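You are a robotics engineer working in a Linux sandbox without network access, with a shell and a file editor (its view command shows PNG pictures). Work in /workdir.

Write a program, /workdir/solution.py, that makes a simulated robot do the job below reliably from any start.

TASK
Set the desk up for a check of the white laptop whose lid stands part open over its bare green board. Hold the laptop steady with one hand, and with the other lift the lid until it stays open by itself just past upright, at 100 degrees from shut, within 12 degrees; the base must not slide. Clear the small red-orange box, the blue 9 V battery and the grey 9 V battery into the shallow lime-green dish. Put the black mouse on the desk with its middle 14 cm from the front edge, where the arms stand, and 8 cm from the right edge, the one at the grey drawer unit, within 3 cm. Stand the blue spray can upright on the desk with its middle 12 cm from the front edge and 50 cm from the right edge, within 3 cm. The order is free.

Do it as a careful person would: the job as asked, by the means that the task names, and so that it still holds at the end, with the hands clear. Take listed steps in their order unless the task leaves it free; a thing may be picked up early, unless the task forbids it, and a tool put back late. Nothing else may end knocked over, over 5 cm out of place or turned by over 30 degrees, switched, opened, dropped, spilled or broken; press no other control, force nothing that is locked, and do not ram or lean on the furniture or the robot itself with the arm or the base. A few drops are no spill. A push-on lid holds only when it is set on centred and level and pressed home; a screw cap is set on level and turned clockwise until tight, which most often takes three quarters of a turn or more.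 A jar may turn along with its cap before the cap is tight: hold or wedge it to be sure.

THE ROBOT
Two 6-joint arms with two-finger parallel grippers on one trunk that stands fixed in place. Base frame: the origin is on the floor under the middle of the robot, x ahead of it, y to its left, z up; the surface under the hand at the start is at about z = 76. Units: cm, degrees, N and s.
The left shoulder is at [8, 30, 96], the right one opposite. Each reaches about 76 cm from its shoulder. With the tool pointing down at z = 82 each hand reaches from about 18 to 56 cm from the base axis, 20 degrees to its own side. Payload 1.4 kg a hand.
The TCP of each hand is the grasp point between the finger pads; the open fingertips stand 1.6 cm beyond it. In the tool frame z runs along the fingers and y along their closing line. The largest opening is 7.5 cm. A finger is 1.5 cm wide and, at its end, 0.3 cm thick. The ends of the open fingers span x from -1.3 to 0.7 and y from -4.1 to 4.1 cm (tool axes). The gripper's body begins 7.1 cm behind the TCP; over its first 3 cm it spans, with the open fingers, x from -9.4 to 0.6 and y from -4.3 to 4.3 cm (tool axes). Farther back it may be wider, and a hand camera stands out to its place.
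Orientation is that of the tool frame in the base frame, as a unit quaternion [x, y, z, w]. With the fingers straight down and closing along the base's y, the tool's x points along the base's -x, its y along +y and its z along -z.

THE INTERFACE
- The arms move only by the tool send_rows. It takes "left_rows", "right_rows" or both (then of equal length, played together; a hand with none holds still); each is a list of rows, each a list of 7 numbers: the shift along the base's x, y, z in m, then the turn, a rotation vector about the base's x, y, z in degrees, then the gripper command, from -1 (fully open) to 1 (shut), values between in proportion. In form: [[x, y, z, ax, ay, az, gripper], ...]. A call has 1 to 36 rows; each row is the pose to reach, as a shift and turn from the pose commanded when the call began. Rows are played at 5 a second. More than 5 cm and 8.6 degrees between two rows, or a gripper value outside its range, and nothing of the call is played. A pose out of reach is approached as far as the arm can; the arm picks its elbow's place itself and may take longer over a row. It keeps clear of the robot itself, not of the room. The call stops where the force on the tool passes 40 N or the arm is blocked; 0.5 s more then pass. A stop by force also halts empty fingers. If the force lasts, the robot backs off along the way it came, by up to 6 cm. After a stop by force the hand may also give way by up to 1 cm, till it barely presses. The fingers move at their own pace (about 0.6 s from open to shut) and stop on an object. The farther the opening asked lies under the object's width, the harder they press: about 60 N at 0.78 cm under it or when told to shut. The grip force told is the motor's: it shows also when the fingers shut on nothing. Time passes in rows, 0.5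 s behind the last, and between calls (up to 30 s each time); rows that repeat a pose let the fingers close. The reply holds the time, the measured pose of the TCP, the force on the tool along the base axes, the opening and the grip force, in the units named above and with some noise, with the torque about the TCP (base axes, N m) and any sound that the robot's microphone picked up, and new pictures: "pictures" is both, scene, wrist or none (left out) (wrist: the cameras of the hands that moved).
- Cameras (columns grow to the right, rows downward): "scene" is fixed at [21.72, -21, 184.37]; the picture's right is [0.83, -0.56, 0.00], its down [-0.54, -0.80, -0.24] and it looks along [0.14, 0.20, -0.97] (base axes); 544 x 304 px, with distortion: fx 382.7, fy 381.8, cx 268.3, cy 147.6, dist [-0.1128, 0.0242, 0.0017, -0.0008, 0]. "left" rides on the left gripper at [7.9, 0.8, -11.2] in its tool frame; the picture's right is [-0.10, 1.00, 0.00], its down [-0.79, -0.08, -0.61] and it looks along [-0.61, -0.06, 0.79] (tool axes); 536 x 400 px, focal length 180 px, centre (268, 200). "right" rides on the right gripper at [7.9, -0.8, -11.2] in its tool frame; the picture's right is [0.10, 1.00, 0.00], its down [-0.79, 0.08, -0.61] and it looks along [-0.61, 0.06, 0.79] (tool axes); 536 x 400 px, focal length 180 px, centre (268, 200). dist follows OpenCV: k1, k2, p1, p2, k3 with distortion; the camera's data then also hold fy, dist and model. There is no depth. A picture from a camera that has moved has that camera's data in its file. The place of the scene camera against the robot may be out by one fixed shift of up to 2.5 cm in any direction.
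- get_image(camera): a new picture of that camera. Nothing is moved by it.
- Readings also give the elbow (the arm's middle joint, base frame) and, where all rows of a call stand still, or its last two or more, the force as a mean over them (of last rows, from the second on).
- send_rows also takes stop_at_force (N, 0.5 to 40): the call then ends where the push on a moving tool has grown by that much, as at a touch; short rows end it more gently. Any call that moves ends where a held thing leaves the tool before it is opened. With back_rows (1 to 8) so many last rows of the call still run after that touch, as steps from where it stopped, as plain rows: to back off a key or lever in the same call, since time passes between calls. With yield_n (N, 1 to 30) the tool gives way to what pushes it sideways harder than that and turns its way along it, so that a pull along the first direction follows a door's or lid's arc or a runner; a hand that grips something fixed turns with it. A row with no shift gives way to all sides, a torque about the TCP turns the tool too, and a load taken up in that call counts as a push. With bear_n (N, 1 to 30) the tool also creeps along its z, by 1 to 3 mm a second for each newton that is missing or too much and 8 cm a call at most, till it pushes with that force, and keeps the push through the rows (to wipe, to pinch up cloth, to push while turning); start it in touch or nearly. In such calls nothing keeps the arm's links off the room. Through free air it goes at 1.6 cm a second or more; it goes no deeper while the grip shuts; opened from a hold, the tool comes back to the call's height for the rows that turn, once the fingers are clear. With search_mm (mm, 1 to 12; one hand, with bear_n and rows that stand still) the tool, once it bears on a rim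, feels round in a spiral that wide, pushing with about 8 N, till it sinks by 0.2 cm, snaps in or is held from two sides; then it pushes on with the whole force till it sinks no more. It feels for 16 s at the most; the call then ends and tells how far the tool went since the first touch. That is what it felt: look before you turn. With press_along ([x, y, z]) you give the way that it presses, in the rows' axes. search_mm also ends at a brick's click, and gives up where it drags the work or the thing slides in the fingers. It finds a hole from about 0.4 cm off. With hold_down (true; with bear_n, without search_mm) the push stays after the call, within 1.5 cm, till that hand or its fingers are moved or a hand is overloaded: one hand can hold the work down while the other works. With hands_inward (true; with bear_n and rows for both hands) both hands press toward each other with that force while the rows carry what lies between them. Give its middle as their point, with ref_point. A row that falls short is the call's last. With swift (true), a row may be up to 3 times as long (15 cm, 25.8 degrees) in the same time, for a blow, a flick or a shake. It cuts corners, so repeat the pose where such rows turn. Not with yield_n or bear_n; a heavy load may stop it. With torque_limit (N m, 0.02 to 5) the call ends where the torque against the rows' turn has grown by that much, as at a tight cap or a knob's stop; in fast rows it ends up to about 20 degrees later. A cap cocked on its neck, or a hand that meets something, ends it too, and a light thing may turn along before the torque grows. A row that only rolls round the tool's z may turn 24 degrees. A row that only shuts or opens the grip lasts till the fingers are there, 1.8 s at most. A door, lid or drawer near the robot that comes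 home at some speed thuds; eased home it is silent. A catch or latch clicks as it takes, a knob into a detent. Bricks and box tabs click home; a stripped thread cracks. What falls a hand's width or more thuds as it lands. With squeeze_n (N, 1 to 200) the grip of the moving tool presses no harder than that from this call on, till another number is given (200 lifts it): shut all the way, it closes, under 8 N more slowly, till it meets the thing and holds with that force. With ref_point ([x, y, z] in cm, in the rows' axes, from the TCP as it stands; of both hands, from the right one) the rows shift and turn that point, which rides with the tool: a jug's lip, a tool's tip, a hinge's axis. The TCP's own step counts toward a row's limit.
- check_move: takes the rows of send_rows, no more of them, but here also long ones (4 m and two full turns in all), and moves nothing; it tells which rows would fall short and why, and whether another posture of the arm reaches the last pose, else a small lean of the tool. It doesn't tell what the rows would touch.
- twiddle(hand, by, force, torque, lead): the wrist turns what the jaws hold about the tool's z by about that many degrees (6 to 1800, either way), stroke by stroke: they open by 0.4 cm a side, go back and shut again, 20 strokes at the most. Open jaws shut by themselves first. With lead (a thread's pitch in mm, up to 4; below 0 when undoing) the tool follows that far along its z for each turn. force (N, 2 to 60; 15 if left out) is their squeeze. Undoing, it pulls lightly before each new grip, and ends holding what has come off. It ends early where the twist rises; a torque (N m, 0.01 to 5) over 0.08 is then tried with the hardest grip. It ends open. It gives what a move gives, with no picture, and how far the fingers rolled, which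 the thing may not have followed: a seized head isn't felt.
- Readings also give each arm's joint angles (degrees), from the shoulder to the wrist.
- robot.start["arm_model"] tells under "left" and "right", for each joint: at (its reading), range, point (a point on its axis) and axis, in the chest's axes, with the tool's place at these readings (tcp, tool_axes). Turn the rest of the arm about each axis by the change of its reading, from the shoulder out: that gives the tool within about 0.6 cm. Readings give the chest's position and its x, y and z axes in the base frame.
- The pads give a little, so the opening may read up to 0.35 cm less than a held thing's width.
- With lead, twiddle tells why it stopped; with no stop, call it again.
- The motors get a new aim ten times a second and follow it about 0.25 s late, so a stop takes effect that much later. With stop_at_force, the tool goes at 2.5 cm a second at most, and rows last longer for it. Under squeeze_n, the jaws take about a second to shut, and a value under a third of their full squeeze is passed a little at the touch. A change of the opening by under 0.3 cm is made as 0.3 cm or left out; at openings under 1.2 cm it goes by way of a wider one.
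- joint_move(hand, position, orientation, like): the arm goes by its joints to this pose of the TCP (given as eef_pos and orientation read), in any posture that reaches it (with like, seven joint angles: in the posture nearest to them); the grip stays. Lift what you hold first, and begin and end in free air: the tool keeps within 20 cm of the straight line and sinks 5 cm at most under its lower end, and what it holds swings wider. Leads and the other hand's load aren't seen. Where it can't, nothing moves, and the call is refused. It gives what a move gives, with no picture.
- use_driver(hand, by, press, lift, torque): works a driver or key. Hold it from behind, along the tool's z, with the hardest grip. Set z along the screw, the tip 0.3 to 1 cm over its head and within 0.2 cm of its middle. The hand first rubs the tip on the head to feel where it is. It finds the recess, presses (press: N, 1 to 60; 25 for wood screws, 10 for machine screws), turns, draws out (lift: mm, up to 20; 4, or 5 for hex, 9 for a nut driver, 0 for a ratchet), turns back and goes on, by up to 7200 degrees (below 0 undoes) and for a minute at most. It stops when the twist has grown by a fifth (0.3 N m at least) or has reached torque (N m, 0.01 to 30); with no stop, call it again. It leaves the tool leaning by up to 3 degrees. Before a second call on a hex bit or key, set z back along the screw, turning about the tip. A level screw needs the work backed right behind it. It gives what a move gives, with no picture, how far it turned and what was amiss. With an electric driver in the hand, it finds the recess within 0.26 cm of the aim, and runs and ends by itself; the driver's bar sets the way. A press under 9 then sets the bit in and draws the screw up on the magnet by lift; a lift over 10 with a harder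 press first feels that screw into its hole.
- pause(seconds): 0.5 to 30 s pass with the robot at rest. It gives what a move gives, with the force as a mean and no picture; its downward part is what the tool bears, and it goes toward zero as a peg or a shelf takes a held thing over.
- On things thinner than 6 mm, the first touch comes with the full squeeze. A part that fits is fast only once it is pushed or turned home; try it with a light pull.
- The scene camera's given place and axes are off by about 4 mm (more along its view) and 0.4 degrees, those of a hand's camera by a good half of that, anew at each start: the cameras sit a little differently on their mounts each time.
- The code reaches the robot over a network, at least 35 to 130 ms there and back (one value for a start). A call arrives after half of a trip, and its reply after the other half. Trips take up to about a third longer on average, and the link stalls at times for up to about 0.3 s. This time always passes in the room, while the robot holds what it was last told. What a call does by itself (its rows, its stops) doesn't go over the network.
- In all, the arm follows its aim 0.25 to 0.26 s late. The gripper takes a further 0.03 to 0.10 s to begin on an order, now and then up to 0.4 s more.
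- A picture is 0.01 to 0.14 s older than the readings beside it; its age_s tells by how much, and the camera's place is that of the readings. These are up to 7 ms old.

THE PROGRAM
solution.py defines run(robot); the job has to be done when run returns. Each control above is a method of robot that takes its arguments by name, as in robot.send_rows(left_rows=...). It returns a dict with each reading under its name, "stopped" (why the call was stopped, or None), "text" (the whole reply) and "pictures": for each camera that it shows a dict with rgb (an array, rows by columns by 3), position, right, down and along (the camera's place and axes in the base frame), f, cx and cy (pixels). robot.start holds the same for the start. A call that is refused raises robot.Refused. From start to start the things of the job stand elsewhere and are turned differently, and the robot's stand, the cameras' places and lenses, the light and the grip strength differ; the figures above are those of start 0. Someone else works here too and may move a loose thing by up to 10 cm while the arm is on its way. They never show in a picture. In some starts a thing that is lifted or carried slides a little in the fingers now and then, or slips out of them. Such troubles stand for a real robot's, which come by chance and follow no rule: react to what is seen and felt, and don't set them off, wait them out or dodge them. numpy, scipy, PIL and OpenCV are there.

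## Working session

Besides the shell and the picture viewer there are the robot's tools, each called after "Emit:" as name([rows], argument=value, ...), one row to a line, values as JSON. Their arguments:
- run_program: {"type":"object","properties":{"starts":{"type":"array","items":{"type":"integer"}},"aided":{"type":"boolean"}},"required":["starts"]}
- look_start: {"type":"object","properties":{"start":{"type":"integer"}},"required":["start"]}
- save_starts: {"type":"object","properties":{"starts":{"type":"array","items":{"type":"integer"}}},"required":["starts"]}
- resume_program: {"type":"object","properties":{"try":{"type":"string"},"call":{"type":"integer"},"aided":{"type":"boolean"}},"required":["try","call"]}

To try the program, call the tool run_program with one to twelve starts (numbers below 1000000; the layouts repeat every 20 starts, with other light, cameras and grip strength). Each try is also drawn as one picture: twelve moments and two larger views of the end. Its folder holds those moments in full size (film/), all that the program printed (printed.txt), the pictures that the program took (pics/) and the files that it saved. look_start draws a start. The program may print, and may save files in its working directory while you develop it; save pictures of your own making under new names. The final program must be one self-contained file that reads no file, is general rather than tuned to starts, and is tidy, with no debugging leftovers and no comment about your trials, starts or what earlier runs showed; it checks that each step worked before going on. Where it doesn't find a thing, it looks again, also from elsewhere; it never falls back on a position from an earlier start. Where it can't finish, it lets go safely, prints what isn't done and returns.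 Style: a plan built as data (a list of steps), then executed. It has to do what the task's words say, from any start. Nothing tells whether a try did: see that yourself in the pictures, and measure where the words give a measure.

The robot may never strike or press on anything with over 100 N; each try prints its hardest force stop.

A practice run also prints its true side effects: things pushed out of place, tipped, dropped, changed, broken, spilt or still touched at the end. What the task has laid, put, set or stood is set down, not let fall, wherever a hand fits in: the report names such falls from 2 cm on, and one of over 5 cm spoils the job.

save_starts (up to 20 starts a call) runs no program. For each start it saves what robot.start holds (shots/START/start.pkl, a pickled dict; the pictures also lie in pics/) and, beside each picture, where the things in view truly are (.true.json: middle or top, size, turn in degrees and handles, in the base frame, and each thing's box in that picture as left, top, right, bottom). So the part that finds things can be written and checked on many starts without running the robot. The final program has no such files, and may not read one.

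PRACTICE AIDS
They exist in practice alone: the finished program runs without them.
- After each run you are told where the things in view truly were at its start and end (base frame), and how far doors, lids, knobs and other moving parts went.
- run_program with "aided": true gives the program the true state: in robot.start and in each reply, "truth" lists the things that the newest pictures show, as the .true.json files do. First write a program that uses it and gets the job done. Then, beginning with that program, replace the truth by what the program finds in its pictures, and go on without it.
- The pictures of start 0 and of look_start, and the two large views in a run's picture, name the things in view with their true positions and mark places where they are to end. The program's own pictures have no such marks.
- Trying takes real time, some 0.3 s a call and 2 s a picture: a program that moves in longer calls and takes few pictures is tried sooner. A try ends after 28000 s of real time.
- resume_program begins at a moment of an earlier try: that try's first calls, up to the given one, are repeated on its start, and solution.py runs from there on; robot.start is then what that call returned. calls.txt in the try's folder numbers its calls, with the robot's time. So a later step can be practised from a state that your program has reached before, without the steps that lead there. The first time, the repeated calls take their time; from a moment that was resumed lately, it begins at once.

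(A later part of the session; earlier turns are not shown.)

View /workdir/tmp/a.png

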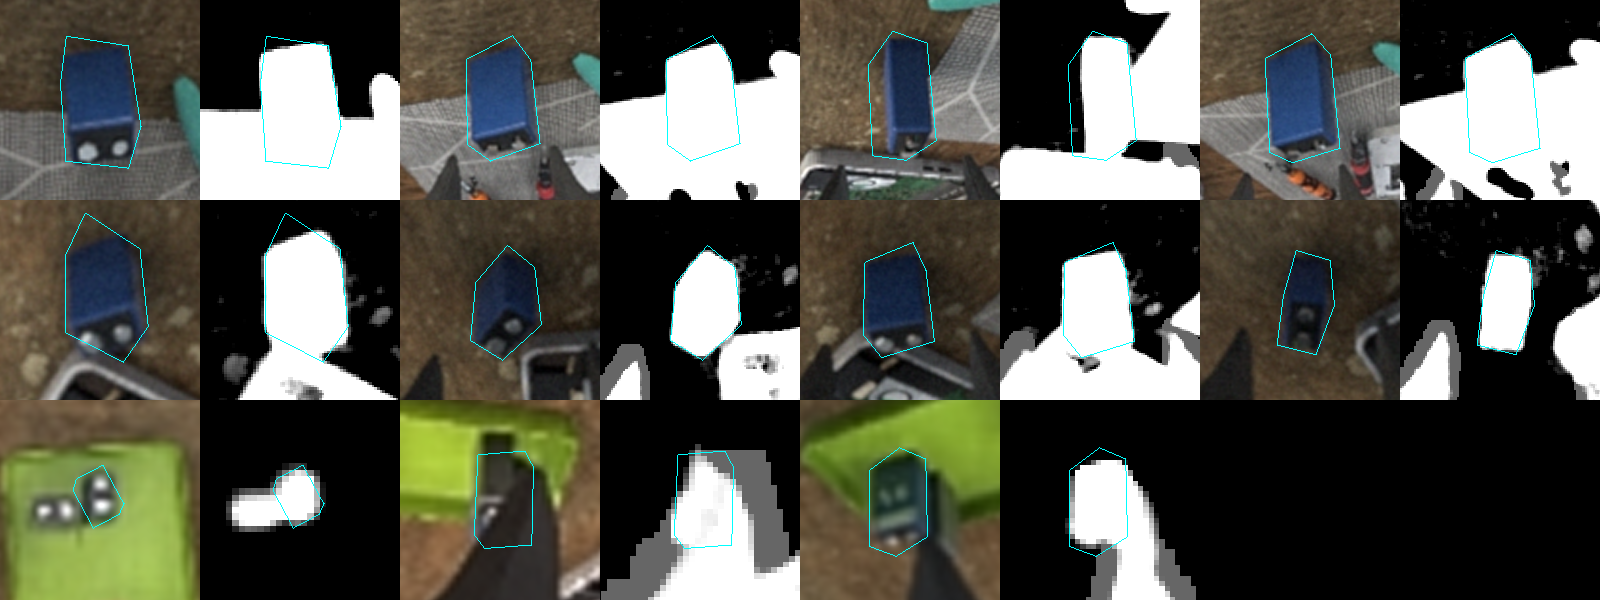

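```bash
cd /workdir; ls; wc -l dev/*.py; cat build.sh; cat dev/p1_geometry.py dev/p2_robot.py dev/p3_things.py
```

```text
__pycache__
build.sh
dev
pics
runs
shots
solution.py
start0
tmp
   27 dev/base0.py
  103 dev/debug.py
  140 dev/p1_geometry.py
  184 dev/p2_robot.py
  131 dev/p3_things.py
  166 dev/p4a_view.py
  202 dev/p4b_find.py
  127 dev/p4c_eyes.py
  202 dev/p5_motion.py
  196 dev/p6_grips.py
  349 dev/p7_job.py
   11 dev/spy.py
   10 dev/x_data.py
   38 dev/x_lid.py
   14 dev/x_lid2.py
   13 dev/x_lid3.py
   19 dev/x_probe.py
 1932 total
#!/bin/bash
# build.sh [debug] : assembles solution.py
cd /workdir
cat dev/p[1-7]*.py > solution.py
if [ "$1" = debug ]; then cat dev/debug.py >> solution.py; [ -n "$2" ] && echo "$2" >> solution.py; fi
python3 -m py_compile solution.py && wc -l solution.py
"""Sets the desk up for a check of the laptop: clears three small things into the dish,
places the mouse and the spray can, and lifts the lid while the other hand holds the base.

Units are cm, degrees and N in the robot's base frame. A tool pose is
[x, y, z, yaw, pitch, roll]; with all angles zero the fingers point straight down.
"""
from collections import Counter
from contextlib import contextmanager
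from copy import copy
from dataclasses import dataclass, replace
from itertools import product

import cv2
import numpy as np
from scipy.ndimage import map_coordinates
from scipy.optimize import least_squares
from scipy.sparse.csgraph import dijkstra
from scipy.spatial.transform import Rotation

DESK_Z = 76.0
FULL_OPENING = 7.5
FINGERTIP = 1.6
FAR = 4.0
FINGERS_DOWN = np.diag([-1.0, 1.0, -1.0])


class Trouble(Exception):
    """A step did not go as planned; the desk has to be looked at again."""


def attempt(skill, *arguments):
    try:
        skill(*arguments)
    except Trouble as trouble:
        print("Trouble:", trouble)


# ---------------------------------------------------------------- geometry

def turn(axes, *angles):
    """Rotation matrices about the moving axes named; the angles may be arrays."""
    result = np.eye(3)
    for axis, angle in zip(axes, angles):
        i, j, k = np.roll([0, 1, 2], -"XYZ".index(axis))
        step = np.zeros((*np.shape(angle), 3, 3))
        step[..., i, i] = 1
        step[..., j, j] = step[..., k, k] = np.cos(np.radians(angle))
        step[..., k, j] = np.sin(np.radians(angle))
        step[..., j, k] = -step[..., k, j]
        result = result @ step
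    return result


def wrap(angle, period=360.0):
    return (angle + period / 2) % period - period / 2


def heading(angle):
    return np.array([np.cos(np.radians(angle)), np.sin(np.radians(angle)), 0.0])


def tool_axes(pose):
    pose = np.asarray(pose, float)
    return turn("ZYX", pose[..., 3], -pose[..., 4], pose[..., 5]) @ FINGERS_DOWN


def tool_pose(position, axes):
    m = axes @ FINGERS_DOWN
    angles = np.degrees(np.stack([np.arctan2(m[..., 1, 0], m[..., 0, 0]),
                                  np.arctan2(m[..., 2, 0], np.hypot(m[..., 2, 1], m[..., 2, 2])),
                                  np.arctan2(m[..., 2, 1], m[..., 2, 2])], -1))
    return np.concatenate([np.broadcast_to(position, angles.shape), angles], -1)


def levelled(axes):
    """The axes tilted so that the most upright of them is exactly so."""
    up = axes[:, np.abs(axes[2]).argmax()]
    tilt = np.cross(up, [0, 0, np.sign(up[2])]) / np.sinc(np.arccos(min(abs(up[2]), 1)) / np.pi)
    return Rotation.from_rotvec(tilt).as_matrix() @ axes


def raised(pose, height):
    return pose + np.multiply.outer(height, [0, 0, 1.0, 0, 0, 0])


@dataclass
class Solid:
    """A rectangle with rounded corners, drawn out along its own z."""
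    centre: np.ndarray
    axes: np.ndarray
    size: tuple
    corner: float = 0.0

    def carried(self, position, axes):
        return Solid(position + axes @ self.centre, axes @ self.axes, self.size, self.corner)

    def distance(self, points):
        local = np.abs((points - self.centre) @ self.axes)
        u = local[..., 0] - self.size[0] / 2 + self.corner
        v = local[..., 1] - self.size[1] / 2 + self.corner
        side = np.hypot(np.maximum(u, 0), np.maximum(v, 0)) + np.minimum(np.maximum(u, v), 0)
        side, end = side - self.corner, local[..., 2] - self.size[2] / 2
        outside = np.hypot(np.maximum(side, 0), np.maximum(end, 0))
        return outside + np.minimum(np.maximum(side, end), 0)

    def vertices(self):
        half = np.array(self.size) / 2 - [self.corner, self.corner, 0]
        angles = np.radians(np.arange(11.25, 360, 22.5) if self.corner else np.arange(45, 360, 90))
        ring = np.c_[np.cos(angles), np.sin(angles)]
        ring = np.sign(ring) * half[:2] + ring * self.corner
        points = np.vstack([np.c_[ring, np.full(len(ring), z)] for z in (-half[2], half[2])])
        return self.centre + points @ self.axes.T

    def balls(self, radius):
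        """Rows of (x, y, z, radius) that fill the solid."""
        radius = min(radius, min(self.size) / 2)
        spans = [np.linspace(radius - s / 2, s / 2 - radius, int(np.ceil(s / radius / 1.5 - 0.34)))
                 for s in self.size]
        points = self.centre + np.array(list(product(*spans))) @ self.axes.T
        points = points[self.distance(points) < -0.6 * radius]
        return np.c_[points, np.minimum(radius, -self.distance(points)) + 0.1 * radius]


def block(xs, ys, zs, corner=0.0):
    spans = np.array([xs, ys, zs], float)
    return Solid(spans.mean(1), np.eye(3), tuple(np.ptp(spans, axis=1)), corner)


def cylinder(radius, zs):
    return block((-radius, radius), (-radius, radius), zs, radius)


def gaps(balls, solids):
    """For each set of balls (n, m, 4), the smallest distance to any of the solids, up to FAR."""
    least, rough = np.full(len(balls), FAR), balls[:, ::9]
    for solid in solids:
        near = (solid.distance(rough[..., :3]) - rough[..., 3]).min(1) < least + 9
        distances = solid.distance(balls[near, :, :3]) - balls[near, :, 3]
        least[near] = np.minimum(least[near], distances.min(1))
    return least


# ---------------------------------------------------------------- the robot's shape and joints

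# The trunk's plate that carries the arms, and the mast on it.
TRUNK = [block((-14, 16.2), (-39, 39), (79, 86.3)), block((-14, 0), (-8, 8), (86, 160))]

# N m per radian, from the base to the wrist.
JOINT_STIFFNESS = np.array([80.0, 80.0, 80.0, 10.0, 10.0, 10.0])
# The degrees by which friction keeps each moving joint behind its aim.
JOINT_DRAG = np.array([0.25, 0.5, 0.42, 0.45, 0.42, 0.35])

# Along a finger: tool z, how far it spreads to the tool's -x there, and its thickness.
FINGER_PROFILE = [(1.4, -1.1, 0.4), (0.8, -1.3, 0.5), (0.1, -1.6, 0.65), (-0.7, -2.2, 0.9),
                  (-1.6, -3.0, 1.2), (-2.6, -4.0, 1.5), (-3.8, -5.6, 1.9), (-5.0, -8.0, 2.2),
                  (-6.1, -9.4, 2.3)]
FINGER = np.array([(x, thick / 2, z, thick / 2) for z, back, thick in FINGER_PROFILE
                   for x in np.linspace(back + thick / 2, 0.7 - thick / 2,
                                        int((0.7 - back) / thick / 0.8) + 1)])
HAND_CAMERA = np.array([7.9, 0, -11.2])
PALM = np.array([(x, y, -7.6, 1.5) for x in np.linspace(-8, -0.8, 5) for y in np.linspace(-3, 3, 5)]
                + [(-4.4, 0, z, 3.6) for z in (-11, -14)] + [(-9, 0, -10.5, 2.2)]
                + [(x, 0, -12, 1.3) for x in (0, 2, 4)] + [(7.9, 0, -11.6, 2.4)])


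def hand_balls(opening):
    """The gripper as balls in the tool frame."""
    finger = FINGER + [0, opening / 2, 0, 0]
    return np.vstack([finger, finger * [1, -1, 1, 1], PALM])


def placed_balls(balls, positions, axes):
    centres = positions[:, None] + balls[:, :3] @ axes.transpose(0, 2, 1)
    return np.concatenate([centres, np.broadcast_to(balls[:, 3:], (*centres.shape[:2], 1))], -1)


class Linkage:
    """Closed-form inverse kinematics of one arm, with the lengths of the robot's own model."""

    def __init__(self, model, chest):
        points = np.array(model["point"]) + chest
        base, shoulder, elbow, wrist = points[[0, 1, 3, 4]]
        axes = np.array(model["tool_axes"]).T
        knuckle = points[6] + axes[:, 2] * ((points[5] - points[6]) @ axes[:, 2])
        self.base = np.r_[base[:2], shoulder[2]]
        self.offset = np.linalg.norm(shoulder - self.base)
        self.upper = np.linalg.norm(elbow - shoulder)
        self.fore = np.linalg.norm(wrist - elbow)
        self.neck = np.linalg.norm(knuckle - wrist)
        self.knuckle = (knuckle - model["tcp"] - chest) @ axes
        bend = np.degrees(np.arccos((elbow - shoulder) @ (wrist - elbow) / self.upper / self.fore))
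        self.crank = model["at"][3] - bend
        lean, elbow, tip, _, spin = (model["range"][i] for i in (1, 3, 4, 5, 6))
        self.limits = np.array([(-100, 100), lean, (self.crank + 15, elbow[1]), tip, (-70, 70), spin])

    def azimuth(self, positions, axes):
        reach = positions + axes @ self.knuckle - self.base
        return np.degrees(np.arctan2(reach[..., 1], reach[..., 0]))

    @staticmethod
    def wrist_angles(azimuth, axes):
        m = turn("Z", -azimuth) @ axes @ FINGERS_DOWN
        return np.degrees(np.stack([np.arctan2(m[..., 0, 2], m[..., 2, 2]),
                                    np.arctan2(-m[..., 1, 2], np.hypot(m[..., 1, 0], m[..., 1, 1])),
                                    np.arctan2(m[..., 1, 0], m[..., 1, 1])], -1))

    def joints(self, positions, axes):
        """Azimuth, lean of the upper arm, bend of the elbow, and the three wrist angles."""
        azimuth = self.azimuth(positions, axes)
        tip, swing, spin = self.wrist_angles(azimuth, axes).T
        knuckle = ((positions + axes @ self.knuckle - self.base)[:, None] @ turn("Z", azimuth))[:, 0]
        ahead = knuckle[:, 0] + self.neck * np.sin(np.radians(tip)) - self.offset
        above = knuckle[:, 2] + self.neck * np.cos(np.radians(tip))
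        cosine = (ahead**2 + above**2 - self.upper**2 - self.fore**2) / (2 * self.upper * self.fore)
        bend = np.arccos(np.clip(cosine, -1, 1))
        lean = np.degrees(np.arctan2(ahead, above) - np.arctan2(
            self.fore * np.sin(bend), self.upper + self.fore * np.cos(bend)))
        elbow = np.degrees(bend) + self.crank
        return np.c_[azimuth, lean, elbow, 180 + tip - lean - elbow, swing, spin]

    def slack(self, joints):
        """The degrees left to the nearest joint limit or singular posture."""
        return np.minimum(joints - self.limits[:, 0], self.limits[:, 1] - joints).min(1)

    def skeleton(self, joints):
        """Shoulder, elbow, wrist and knuckle."""
        plane = turn("Z", joints[:, 0])
        leans = np.cumsum(joints[:, 1:4], 1) - [0, self.crank, 0]
        points = [self.base + self.offset * plane[:, :, 0]]
        for length, lean in zip((self.upper, self.fore, self.neck), leans.T):
            points.append(points[-1] + length * (plane @ turn("Y", lean))[:, :, 2])
        return points

    def tool(self, joints):
        axes = turn("ZYXZ", joints[:, 0], joints[:, 1:4].sum(1) - 180, *joints[:, 4:].T) @ FINGERS_DOWN
        return self.skeleton(joints)[3] - axes @ self.knuckle, axes

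    def balls(self, joints):
        shoulder, elbow, wrist, knuckle = self.skeleton(joints)
        centres = [a + (b - a) * t for a, b in ((shoulder, elbow), (elbow, wrist))
                   for t in (0.2, 0.4, 0.6, 0.8, 1)] + [knuckle]
        return np.concatenate([np.stack(centres, 1), np.full((len(joints), 11, 1), 4.8)], -1)

    def wind_up(self, joints, point, force):
        """How far each joint's aim has to lead it for a point of the tool to push with a force."""
        positions, axes = self.tool(joints + np.vstack([np.zeros(6), np.degrees(1e-4) * np.eye(6)]))
        points = (positions + axes @ point) / 100
        return np.degrees((points[1:] - points[0]) / 1e-4 @ force / JOINT_STIFFNESS)


class Arm:
    """One arm: what is read of it, how far that is from the truth, and what it holds."""

    def __init__(self, side, reading):
        self.side = side
        self.linkage = Linkage(reading["arm_model"][side], np.array(reading["chest position"]))
        self.shift_error = np.zeros(3)
        self.wrist_error = np.zeros(3)
        self.drag = np.zeros(6)
        self.jaws = FULL_OPENING
        self.held, self.held_width, self.slid = None, 0.0, 0.0
        self.read(reading)

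    def read(self, reading):
        self.read_position = np.array(reading[self.side + "_eef_pos"], float)
        self.read_axes = Rotation.from_quat(reading[self.side + "_orientation"]).as_matrix()
        self.opening = reading[self.side + "_grip_width"]
        self.force = np.array(reading[self.side + "_wrist_force"], float)

    def _offset(self, azimuth, positions, axes, sign):
        angles = self.linkage.wrist_angles(azimuth, axes) + sign * self.wrist_error
        plane = turn("Z", azimuth)
        return (positions + sign * plane @ self.shift_error,
                plane @ turn("YXZ", *angles.T) @ FINGERS_DOWN)

    def frame(self):
        """Where the tool truly is: its position and axes."""
        azimuth = self.linkage.azimuth(self.read_position, self.read_axes)
        return self._offset(azimuth, self.read_position, self.read_axes, 1)

    def joints(self, poses=None):
        """The joints as they stand now, or as they would stand at these poses."""
        if poses is None:
            return self.linkage.joints(self.read_position[None], self.read_axes[None])
        return self.linkage.joints(*self.as_read(poses))

    def pose(self):
        return tool_pose(*self.frame())

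    def as_read(self, poses):
        """The readings at which the tool truly stands at these poses."""
        true = read = poses[:, :3], tool_axes(poses)
        for _ in range(2):
            read = self._offset(self.linkage.azimuth(*read), *true, -1)
        return read

    def calibrate(self, position, axes):
        """Learns the readings' error from a measurement of where the tool truly is."""
        azimuth = self.linkage.azimuth(self.read_position, self.read_axes)
        self.shift_error = turn("Z", -azimuth) @ (position - self.read_position)
        self.wrist_error = wrap(self.linkage.wrist_angles(azimuth, axes)
                                - self.linkage.wrist_angles(azimuth, self.read_axes))

    def take(self, thing, width):
        """Notes that the fingers have shut on the thing, which has drawn it to their middle."""
        held = thing.seen_from(*self.frame())
        self.held = held.carried([0, -held.middle[1], 0], np.eye(3))
        self.held_width, self.slid = min(self.opening, width), 0.0

    def holds(self):
        return self.opening > self.held_width - 0.6

    def shift_load(self, shift):
        self.held = self.held.carried(shift @ self.frame()[1], np.eye(3))
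        self.slid -= shift[2]

    def load(self):
        """What the hand holds, placed in the room."""
        return self.held and self.held.carried(*self.frame())

    def balls(self):
        position, axes = self.frame()
        hand = placed_balls(hand_balls(self.opening), position[None], axes[None])[0]
        return np.vstack([hand, self.linkage.balls(self.joints())[0]])


# ---------------------------------------------------------------- the things on the desk

BOX, BLUE_CELL, GREY_CELL = "red-orange box", "blue battery", "grey battery"
MOUSE, CAN, DISH, LAPTOP = "mouse", "spray can", "dish", "laptop"

DISH_SIZE, DISH_WALL, DISH_FLOOR = (15.0, 11.0, 1.8), 0.8, 0.4
BASE_DEPTH, BASE_WIDTH, BASE_HEIGHT = 18.6, 27.9, 1.8
HINGE, LID_LENGTH, LID_THICKNESS = np.array([9.4, 0.0, 2.2]), 18.1, 0.5
STRAW = block((0.7, 10.3), (-0.15, 0.15), (11.85, 12.15))


def dish_parts():
    a, b, height = DISH_SIZE[0] / 2, DISH_SIZE[1] / 2, DISH_SIZE[2]
    return ([block((s * a, s * (a - DISH_WALL)), (-b, b), (0, height)) for s in (-1, 1)]
            + [block((-a, a), (s * b, s * (b - DISH_WALL)), (0, height)) for s in (-1, 1)])


# Each thing stands on the origin of its own frame; the first solid is its body.
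SHAPES = {
    BOX: [block((-1.2, 1.2), (-1.5, 1.5), (0, 2.4))],
    BLUE_CELL: [block((-1.3, 1.3), (-0.9, 0.9), (0, 4.8))],
    GREY_CELL: [block((-1.3, 1.3), (-0.9, 0.9), (0, 4.8))],
    MOUSE: [block((-2.3, 2.3), (-3.5, 3.5), (0, 3.0), 2.2)],
    CAN: [cylinder(2.3, (0, 9.0)), cylinder(1.8, (9.0, 10.6)), cylinder(1.0, (10.6, 12.7)), STRAW],
    DISH: dish_parts(),
    LAPTOP: [block((-BASE_DEPTH / 2, BASE_DEPTH / 2), (-BASE_WIDTH / 2, BASE_WIDTH / 2),
                   (0, BASE_HEIGHT))],
}

# The ways in which a thing can come to rest, the usual one first.
RESTS = {name: [np.eye(3)] for name in SHAPES}
RESTS[BOX] = [np.eye(3), turn("X", 90)]
RESTS[CAN] = [np.eye(3), turn("Y", 90)]
RESTS[BLUE_CELL] = RESTS[GREY_CELL] = [np.eye(3), turn("X", 90), turn("Y", 90)]

# The points whose hull a camera sees of each thing.
HULLS = {name: np.vstack([part.vertices() for part in parts if part is not STRAW])
         for name, parts in SHAPES.items()}
HULLS[MOUSE] = np.array([turn("ZY", around, -up)[:, 0] * [2.15, 3.4, 2.2] + [0, 0, 0.8]
                         for around in range(0, 360, 20) for up in range(-20, 81, 20)])
HULLS[LAPTOP] = np.vstack([block((-9.1, 9.1), (-13.7, 13.7), (0, 1), 1.2).vertices(),
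                           block((-9.3, 9.3), (-13.95, 13.95), (1, 1.8), 1.4).vertices()])


def lid_solid(angle):
    """The lid in the laptop's frame, whose x runs from the front to the hinge."""
    lid = block((-LID_LENGTH, 0), (-BASE_WIDTH / 2, BASE_WIDTH / 2), (0, LID_THICKNESS))
    return lid.carried(HINGE, turn("Y", angle))


@dataclass
class Thing:
    name: str
    position: np.ndarray
    axes: np.ndarray
    lid: float = 0.0

    def at(self, points):
        return self.position + np.asarray(points, float) @ self.axes.T

    def solids(self):
        parts = SHAPES[self.name] + ([lid_solid(self.lid)] if self.name == LAPTOP else [])
        return [part.carried(self.position, self.axes) for part in parts]

    def hulls(self):
        lid = [self.solids()[1].vertices()] if self.name == LAPTOP else []
        return [self.at(HULLS[self.name])] + lid

    def balls(self):
        return np.vstack([solid.balls(0.9) for solid in self.solids()])

    def carried(self, position, axes):
        return replace(self, position=position + axes @ self.position, axes=axes @ self.axes)

    def seen_from(self, position, axes):
        return self.carried(-axes.T @ position, axes.T)

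    @property
    def middle(self):
        return self.position if self.name == DISH else self.at(SHAPES[self.name][0].centre)

    @property
    def yaw(self):
        return np.degrees(np.arctan2(self.axes[1, 0], self.axes[0, 0]))

    @property
    def upright(self):
        return self.axes[2, 2] > 0.9

    def heights(self):
        heights = self.solids()[0].vertices()[:, 2]
        return heights.min(), heights.max()


def resting(name, x, y, axes, floor=DESK_Z):
    """The thing turned as given, with its middle over (x, y) and its body on the floor."""
    thing = Thing(name, np.zeros(3), axes)
    return thing.carried(np.array([x, y, floor]) - [*thing.middle[:2], thing.heights()[0]], np.eye(3))


@dataclass
class Desk:
    """The front right corner of the desk top, and how the desk is turned."""
    corner: np.ndarray
    yaw: float

    def point(self, from_front, from_right):
        return self.corner + turn("Z", self.yaw) @ [from_front, from_right, 0]

    def measure(self, points):
        """How far points lie from the front edge and from the right edge."""
        return ((points - self.corner) @ turn("Z", self.yaw))[..., :2]

    def top(self):
        return block((0.5, 75), (0.5, 140), (0, 0)).carried(self.corner, turn("Z", self.yaw))

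    def mat(self):
        return block((35.5, 70), (35, 84), (0, 0.2)).carried(self.corner, turn("Z", self.yaw))

    def furniture(self):
        """What stands round the free front strip of the desk, with room to spare."""
        zones = [block((31, 90), (-60, -0.5), (-40, 19)),    # drawer unit
                 block((42, 90), (-60, -10), (19, 32)),      # bin on it
                 block((40.5, 70), (38, 80), (0, 2.2)),      # parts on the mat
                 Solid(np.array([40.5, 54.7, 1.1]), turn("Z", 37), (17, 1.8, 2.2)),  # toothbrush
                 block((30, 70), (80, 130), (0, 4)),         # tray of screws
                 block((48, 90), (84, 130), (0, 25)),        # parts cabinet
                 block((54, 90), (5, 40), (0, 12))]          # devices behind the laptop
        return [zone.carried(self.corner, turn("Z", self.yaw)) for zone in zones]
```

```bash
cd /workdir; cat dev/p4a_view.py dev/p4b_find.py
```

```text
# ---------------------------------------------------------------- pictures

MAP_STEP, PATCH = 0.25, 12
DESK_MAP = np.stack(np.meshgrid(np.arange(10, 72, MAP_STEP), np.arange(-44, 64, MAP_STEP), [DESK_Z],
                                indexing="ij"), -1)[:, :, 0]
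BALL = np.array([v for v in product((-1, 0, 1), repeat=3) if any(v)], float)
BALL /= np.linalg.norm(BALL, axis=1, keepdims=True)
COMPASS = np.array([heading(angle)[:2] for angle in range(0, 360, 15)]).T
ROW_PHASES = (np.arange(24) + 0.5) * np.pi / 24
WORK_STRIP = block((18, 55), (-32, 45), (DESK_Z, DESK_Z))


def ramp(values, zero, one):
    return np.clip((values - zero) / (one - zero), 0, 1)


def grown(mask, pixels):
    return cv2.dilate(np.uint8(mask), np.ones((2 * pixels + 1,) * 2)) > 0


class View:
    """One picture with its camera."""

    def __init__(self, picture):
        self.position = np.array(picture["position"], float)
        axes = np.array([picture[key] for key in ("right", "down", "along")]).T
        self.axes = Rotation.from_matrix(axes).as_matrix()
        self.focal = np.array([picture["f"], picture.get("fy", picture["f"])])
        self.centre = np.array([picture["cx"], picture["cy"]])
        self.distortion = picture.get("dist", np.zeros(5))
        rgb = picture["rgb"].astype(np.float32)
        self.light = np.log(rgb.mean(-1) + 8)
        red, green, blue = np.moveaxis(np.log(cv2.GaussianBlur(rgb, (0, 0), 0.7) + 8), -1, 0)
        self.warmth, self.greenness = red - blue, green - (red + blue) / 2
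        self.wood = (self.warmth > 0.22) & (red > green) & (red - green < 0.65)
        self.hidden = np.zeros(self.light.shape, bool)

    def project(self, points):
        local = (points - self.position) @ self.axes
        flat = np.clip(local[..., :2] / np.maximum(local[..., 2:], 0.01), -40, 40)
        k1, k2, p1, p2, k3 = self.distortion
        x, y = np.moveaxis(flat, -1, 0)
        r = np.minimum(x * x + y * y, 2)
        bent = np.stack([2 * p1 * x * y + p2 * (r + 2 * x * x), 2 * p2 * x * y + p1 * (r + 2 * y * y)], -1)
        return (flat * (1 + r * (k1 + r * (k2 + r * k3)))[..., None] + bent) * self.focal + self.centre

    def sample(self, image, points):
        """The image's values at points in the room; zero outside the picture."""
        pixels = np.moveaxis(self.project(points)[..., ::-1], -1, 0)
        return map_coordinates(image.astype(np.float32), pixels, order=1)

    def outline(self, hulls, grow=0):
        """The pixels that show any of these convex sets of points."""
        mask = np.zeros(self.light.shape, np.uint8)
        for points in hulls:
            depth = (points - self.position) @ self.axes[:, 2] - 0.5
            near, far = depth <= 0, depth > 0
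            share = (depth[far, None] / (depth[far, None] - depth[near]))[..., None]
            cuts = points[far, None] + share * (points[near] - points[far, None])
            if far.any():
                pixels = self.project(np.vstack([points[far], cuts.reshape(-1, 3)]))
                cv2.fillConvexPoly(mask, cv2.convexHull(np.int32(pixels * 4)), 1, shift=2)
        return grown(mask, grow)

    def hide(self, balls, solids):
        """Marks what these balls and solids cover as not to be judged."""
        balls = balls[np.linalg.norm(balls[:, :3] - self.position, axis=1) > balls[:, 3] + 2.5]
        hulls = [ball[:3] + 1.15 * ball[3] * BALL for ball in balls]
        self.hidden |= self.outline(hulls + [solid.vertices() for solid in solids], 3)

    def moved(self, change, pivot):
        """The same picture from a camera that is shifted, and turned about the pivot."""
        view, rotation = copy(self), Rotation.from_rotvec(change[3:], degrees=True).as_matrix()
        view.position = pivot + change[:3] + rotation @ (self.position - pivot)
        view.axes = rotation @ self.axes
        return view

    def grain(self, blur):
        """The wood grain of the desk top as seen from straight above, and where it shows."""
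        shown = self.sample(~grown(self.hidden | ~self.wood, 1), DESK_MAP) > 0.5
        weight = np.float32(shown)
        light = self.sample(cv2.GaussianBlur(self.light, (0, 0), blur), DESK_MAP) * weight
        fine, coarse = (cv2.GaussianBlur(light, (0, 0), s) / (cv2.GaussianBlur(weight, (0, 0), s) + 1e-3)
                        for s in (1, 5))
        return (fine - coarse) * weight, shown

    def judge_colours(self):
        """How much each pixel looks like each colour, measured against the wood of the desk."""
        wood = self.wood & ~self.hidden
        on_strip = wood & self.outline([WORK_STRIP.vertices()])
        wood = next(mask for mask in (on_strip, wood, np.ones_like(wood)) if mask.sum() > 300)
        light, green = (part - np.median(part[wood]) for part in (self.light, self.greenness))
        warm = self.warmth / max(np.median(self.warmth[wood]), 0.3)
        cool, blue = ramp(warm, 0.78, 0.34), ramp(warm, -0.05, -0.6)
        self.colours = {
            "cool": cool, "blue": blue, "grey": cool * (1 - blue),
            "violet": blue * ramp(green, -0.15, -0.3),
            "black": cool * (1 - blue) * ramp(light, -0.15, -0.5),
            "white": cool * ramp(light, -0.3, 0.3),
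            "board": cool * ramp(green, 0.05, 0.2),
            "lime": (1 - cool) * ramp(green, 0.15, 0.4),
            "red": ramp(warm, 1.1, 1.7) * ramp(green, -0.08, -0.28),
            "top": (1 - cool) * ramp(light, -0.9, -0.55)}
        # In the dish all is tinged with green, but only the dish itself is bright lime.
        lime = self.colours["lime"] >= 0.9 * self.colours["lime"].max()
        self.colours["not dish"] = 1 - (ramp(green / max(np.median(green[lime]), 0.3), 0.45, 0.8)
                                        * ramp(light - np.median(light[lime]), -0.95, -0.6))

    def cover(self, row_sums, hulls):
        """Sums of some images over the outline of each convex set of points (n, m, 3)."""
        pixels = self.project(hulls)
        a = np.take_along_axis(pixels, (pixels @ COMPASS).argmax(1)[..., None], 1)
        edges = (np.roll(a, -1, 1) - a)[:, None]
        top, bottom = np.clip([a[..., 1].min(1), a[..., 1].max(1)], 0, len(row_sums) - 1)[..., None]
        rows = top + (bottom - top) * (1 - np.cos(ROW_PHASES)) / 2
        share = (rows[..., None] - a[:, None, :, 1]) / (edges[..., 1] + 1e-9)
        crossed, columns = (share >= 0) & (share <= 1), a[:, None, :, 0] + share * edges[..., 0]
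        left, right = (cv2.remap(row_sums, np.float32(np.clip(side + 0.5, 0, row_sums.shape[1] - 1)),
                                 np.float32(rows), cv2.INTER_LINEAR)
                       for side in (np.where(crossed, columns, 1e6).min(-1),
                                    np.where(crossed, columns, -1e6).max(-1)))
        heights = (bottom - top) * np.sin(ROW_PHASES) * ROW_PHASES[0]
        return ((right - left) * heights[..., None]).sum(1).T


def grain_matches(view, reference, reach):
    """Pairs of desk points: where the view places a patch of grain, and where the reference does."""
    grain, shown = view.grain(0.7)
    wide, pairs = PATCH + reach, []
    for i, j in product(*(range(wide, size - wide, 10) for size in grain.shape)):
        patch = np.s_[i - PATCH:i + PATCH + 1, j - PATCH:j + PATCH + 1]
        if shown[patch].mean() < 0.8 or np.linalg.norm(DESK_MAP[i, j] - view.position) > 55:
            continue
        fit = cv2.matchTemplate(reference[i - wide:i + wide + 1, j - wide:j + wide + 1], grain[patch],
                                cv2.TM_CCOEFF_NORMED)
        a, b = np.unravel_index(fit.argmax(), fit.shape)
        if fit[a, b] > 0.45 and 0 < min(a, b) and max(a, b) < 2 * reach:
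            between = [(p - r) / (2 * (p + r - 2 * q) - 1e-9)
                       for p, q, r in (fit[a - 1:a + 2, b], fit[a, b - 1:b + 2])]
            shift = np.r_[a - reach + between[0], b - reach + between[1], 0] * MAP_STEP
            pairs.append((DESK_MAP[i, j], DESK_MAP[i, j] + shift))
    return np.array(pairs).reshape(-1, 2, 3)


def align(view, reference, pivot, doubt):
    """The shift and turn that lay a hand's view on the scene camera's grain; None if unsure."""
    change = np.zeros(6)
    for reach, scales in ((22, (1.0, 0.3)), (7, (0.2,)), (3, (0.15,))):
        current = view.moved(change, pivot)
        pairs = grain_matches(current, reference, reach)
        if len(pairs) < 8:
            return None
        rays = (pairs[:, 0] - current.position) @ current.axes

        def misses(trial):
            camera = view.moved(trial, pivot)
            ways = rays @ camera.axes.T
            hits = camera.position + ways * (DESK_Z - camera.position[2]) / ways[:, 2:]
            return np.r_[(hits - pairs[:, 1])[:, :2].ravel(), 0.15 * trial / doubt]

        for scale in scales:
            change = least_squares(misses, change, loss="cauchy", f_scale=scale).x
    agree = np.linalg.norm(misses(change)[:-6].reshape(-1, 2), axis=1) < 0.3
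    return change if agree.sum() >= 12 and agree.mean() > 0.6 else None


# ---------------------------------------------------------------- finding things in pictures

# For each thing: the colour of all of it, the colour that tells it from others, and the least
# share of its outline that the telling colour fills.
COLOURS = {LAPTOP: ("cool", "board", 0.03), DISH: ("lime", "lime", 0.5), CAN: ("cool", "violet", 0.08),
           MOUSE: ("cool", "black", 0.4), BOX: ("red", "red", 0.18),
           BLUE_CELL: ("cool", "blue", 0.12), GREY_CELL: ("cool", "grey", 0.3)}
VIVID = ("red", "lime", "blue", "violet")
CONVINCING = 0.35
NEIGHBOURS = np.array(list(product((0, -1, 1), (0, -1, 1), (0,), (0, -1, 1))))


def find_desk(views):
    """The desk's front and right edges are where its wood ends."""
    points = DESK_MAP[DESK_MAP[..., 0] < 48]
    points = points + np.random.default_rng(0).uniform(-0.5, 0.5, points.shape) * [MAP_STEP, MAP_STEP, 0]
    wood = 0
    for view in views:
        # Only a camera in front of the trunk sees past it, down to the desk's edge.
        past_trunk = (points[:, 0] < 18.5) & (view.position[0] > 19)
        weight = np.where(past_trunk, 1, view.sample(~view.hidden, points))
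        wood = wood + weight * view.sample(2 * view.colours["top"] - 1, points)
    step, best = np.repeat([1, -1], 10), (0, None)
    for yaw in np.arange(-10, 10.1, 0.5):
        places = points @ turn("Z", yaw)[:, :2] / MAP_STEP
        corner, strength = [], 0
        for axis, (low, high) in enumerate(((12.5, 40), (-41, -12))):
            bins = np.arange(low / MAP_STEP - 10, high / MAP_STEP + 10)
            edges = np.convolve(np.histogram(places[:, axis], bins, weights=wood)[0], step, "valid")
            corner.append(low + edges.argmax() * MAP_STEP)
            strength += edges.max()
        if strength > best[0]:
            best = strength, Desk(turn("Z", yaw) @ [*corner, DESK_Z], yaw)
    return best[1]


class Finder:
    """Fits the outline of one thing to several views at once."""

    def __init__(self, name, views, desk, others):
        self.name, self.views, self.desk, self.others = name, views, desk, others
        body, mark, self.least_mark = COLOURS[name]
        self.marks, self.row_sums = [], []
        for view in views:
            covered = view.hidden | view.outline(
                [hull for other in others if other.name != DISH for hull in other.hulls()], 1)
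            plain = view.plain & ~covered
            marked = view.colours[mark] * (~covered if mark in VIVID else plain)
            over_dish = ~grown(~view.outline([dish.hulls()[0] for dish in others if dish.name == DISH]), 3)
            coloured = np.maximum(view.colours[body], view.colours["not dish"] * over_dish)
            layers = np.dstack([np.where(plain, coloured, marked), np.where(plain, 1, marked),
                                marked, np.ones_like(marked)])
            self.marks.append(marked)
            self.row_sums.append(np.float32(np.pad(layers.cumsum(1), ((0, 0), (1, 0), (0, 0)))))

    def put(self, place, axes):
        held = any(in_dish(np.r_[place[:2], DESK_Z], dish) for dish in self.others if dish.name == DISH)
        return resting(self.name, *place[:2], axes, DESK_Z + DISH_FLOOR * held)

    def sums(self, thing, margin, changes=np.zeros((1, 4))):
        """For each view: how much of the thing's grown outline is its colour, is judged, is marked
        and is in the picture, with the thing moved by each (x, y, z, yaw)."""
        hull = HULLS[self.name]
        middle = (hull.min(0) + hull.max(0)) / 2
        hull = middle + (hull - middle) * np.maximum(1 + 2 * margin / np.ptp(hull, axis=0), 0)
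        if self.name == LAPTOP:
            hull[:, 0] = np.minimum(hull[:, 0], 2.0)  # Only the front of the base shows clearly.
        hulls = ((thing.at(hull) - thing.middle) @ turn("Z", changes[:, 3]).transpose(0, 2, 1)
                 + (thing.middle + changes[:, :3])[:, None])
        weights = [np.linalg.norm(thing.middle - view.position) / view.focal[0] for view in self.views]
        return np.array([weight * view.cover(sums, hulls)
                         for weight, view, sums in zip(weights, self.views, self.row_sums)])

    def scores(self, thing, changes):
        """High where the thing's colour reaches its outline and stops there."""
        whole, wider = (self.sums(thing, margin, changes).sum(0) for margin in (0.0, 0.8))
        scores = 2 * whole[0] - whole[1] - (wider - whole)[0] - np.linalg.norm(changes[:, :3], axis=1)
        if self.name == LAPTOP:
            core = self.sums(thing, -2.5, changes).sum(0)
            scores -= 0.8 * (2 * core[0] - core[1])
        return scores

    def rate(self, thing):
        """The share of the thing seen in the best view, and how well the views bear it out."""
        whole, wider = (self.sums(thing, margin)[..., 0] for margin in (0.0, 1.0))
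        framed = [view.sample(np.ones_like(view.light), thing.hulls()[0]).mean() for view in self.views]
        seen = (framed * whole[:, 1] / (whole[:, 3] + 0.5)).max()
        body, judged, marked, _ = whole.sum(0) + 1e-3
        ring = (wider - whole).sum(0) + 1e-3
        apart = (ring[1] - ring[0]) / (ring[1] + 0.3 * (ring[3] - ring[1]))
        return seen, (ramp(body / judged, 0.3, 0.92) * ramp(apart, 0, 0.6)
                      * ramp(marked / judged, 0.5 * self.least_mark, 1.5 * self.least_mark))

    def refine(self, thing, spread, yaws):
        """The best score and place of the thing near where it is, resting as it does."""
        offsets = np.linspace(-spread, spread, 5)
        changes = np.array(list(product(offsets, offsets, [0], yaws)))
        best = changes[self.scores(thing, changes).argmax()]
        step = np.array([spread / 3, spread / 3, 0, 10.0 * (len(yaws) > 1)])
        for _ in range(30):
            scores = self.scores(thing, best + NEIGHBOURS * step)
            best = best + NEIGHBOURS[scores.argmax()] * step
            step = step * (0.5 if scores.argmax() == 0 else 1)
            if step[0] < 0.03:
                break
        return scores.max(), self.put(thing.middle[:2] + best[:2], turn("Z", best[3]) @ thing.axes)

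    def best_shift(self, thing, shifts):
        """That of the shifts by which the thing fits the views best."""
        return shifts[self.scores(thing, np.c_[shifts, np.zeros(len(shifts))]).argmax()]

    def fit_near(self, place, spread):
        """The best fit near a place, in any way that the thing can rest."""
        fits = []
        for k, rest in enumerate(RESTS[self.name]):
            yaws = np.arange(-90, 90, 22.5)
            if self.name == LAPTOP:
                yaws = np.arange(-40, 41, 10)
            elif self.name == CAN:
                yaws = np.arange(0, 360, 22.5) if k else [0]
            score, thing = self.refine(self.put(place, rest), spread, yaws)
            fits.append((score - 0.15 * abs(score) * (k > 0), thing))
        return max(fits, key=lambda fit: fit[0])[1]

    def search(self, last_seen=None):
        """The most convincing fit on the free part of the desk, or None."""
        size = np.ptp(HULLS[self.name], axis=0)
        points = DESK_MAP[::2, ::2]
        heat = sum(view.sample(marked, points + [0, 0, size[2] * share])
                   for view, marked in zip(self.views, self.marks) for share in (0.25, 0.6))
        heat = cv2.GaussianBlur(heat, (0, 0), min(size[0] / 2, 6))
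        from_front, from_right = np.moveaxis(self.desk.measure(points), -1, 0)
        heat *= (from_front > 0) & (from_front < 44) & (from_right > 0) & (from_right < 80)
        best, best_rating = None, CONVINCING
        for _ in range(4):
            place = points[np.unravel_index(heat.argmax(), heat.shape)]
            heat[np.linalg.norm(points - place, axis=-1) < 2 + size[1] / 2] = 0
            thing = self.fit_near(place, 0.6 + size[0] / 4)
            seen, rating = self.rate(thing)
            rating *= ramp(seen, 0.1, 0.6) * (self.desk.measure(thing.middle).min() > 0)
            if last_seen is not None and np.linalg.norm(thing.middle - last_seen) > 14:
                rating *= 0.7
            if rating > best_rating:
                best, best_rating = thing, rating
            if rating > 0.85:
                break
        return best

    def track(self, known, exactly):
        """Where a known thing is now; None if it is gone from its place and not found."""
        seen, rating = self.rate(known)
        if seen < (0.25 if exactly else 0.6) or (rating > CONVINCING and not exactly):
            return known
        thing = self.fit_near(known.middle, 1.2)
        seen, rating = self.rate(thing)
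        if seen > 0.2 and rating > CONVINCING and self.desk.measure(thing.middle).min() > 0:
            return thing if exactly else known
        return self.search(known.middle) if len(self.views) > 1 else None


def in_dish(point, dish, margin=0.0):
    local = (point - dish.position) @ dish.axes
    return bool(np.all(np.abs(local[..., :2]) < np.array(DISH_SIZE[:2]) / 2 - margin))


def with_straw(can, views, known):
    """The can turned about its axis so that its straw lies along the thin red line seen."""
    spins = np.arange(0, 360, 3.0)
    line = np.linspace([2.5, 0, STRAW.centre[2]], [9.8, 0, STRAW.centre[2]], 16)
    points = can.at(line @ turn("Z", spins).transpose(0, 2, 1))
    scores = np.where(points[:, -1, 2] < DESK_Z, -1.0, 0.0)
    if known:
        scores += 0.15 * ramp(turn("Z", spins)[:, :, 0] @ can.axes.T @ known.axes[:, 0], 0.97, 1)
    for view in views:
        ridge = cv2.morphologyEx(-view.greenness, cv2.MORPH_TOPHAT, np.ones((7, 7)))
        ridge = ramp(ridge, 0.02, 0.15) * ~view.hidden
        scores += np.max([view.sample(ridge, points + 0.3 * shift).mean(1)
                          for shift in np.vstack([np.zeros(3), np.eye(3), -np.eye(3)])], 0) ** 2
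    return replace(can, axes=can.axes @ turn("Z", spins[scores.argmax()]))


def lid_angle(laptop, views):
    """The angle at which the lid's white rim lies over white pixels that end at its edge."""
    angles = np.arange(20, 131, 1.0)
    half = BASE_WIDTH / 2

    def rim(inset):
        end, side = inset - LID_LENGTH, half - inset
        points = np.vstack([np.linspace([end, -12, 0], [end, 12, 0], 24)]
                           + [np.linspace([-7, y, 0], [-16.5, y, 0], 10) for y in (-side, side)])
        return laptop.at(HINGE + (points + [0, 0, LID_THICKNESS / 2]) @ turn("Y", angles).transpose(0, 2, 1))

    scores = 0
    for view in views:
        white = view.colours["white"] * ~view.hidden
        other = (1 - view.colours["white"]) * ~view.hidden
        beside = np.maximum(view.sample(other, rim(-1.0)), view.sample(other, rim(3.0)))
        scores = scores + (view.sample(white, rim(0.7)) * beside).mean(1)
    scores = np.convolve(scores, [1, 2, 3, 2, 1], "same") / 9
    return angles[scores.argmax()]
```

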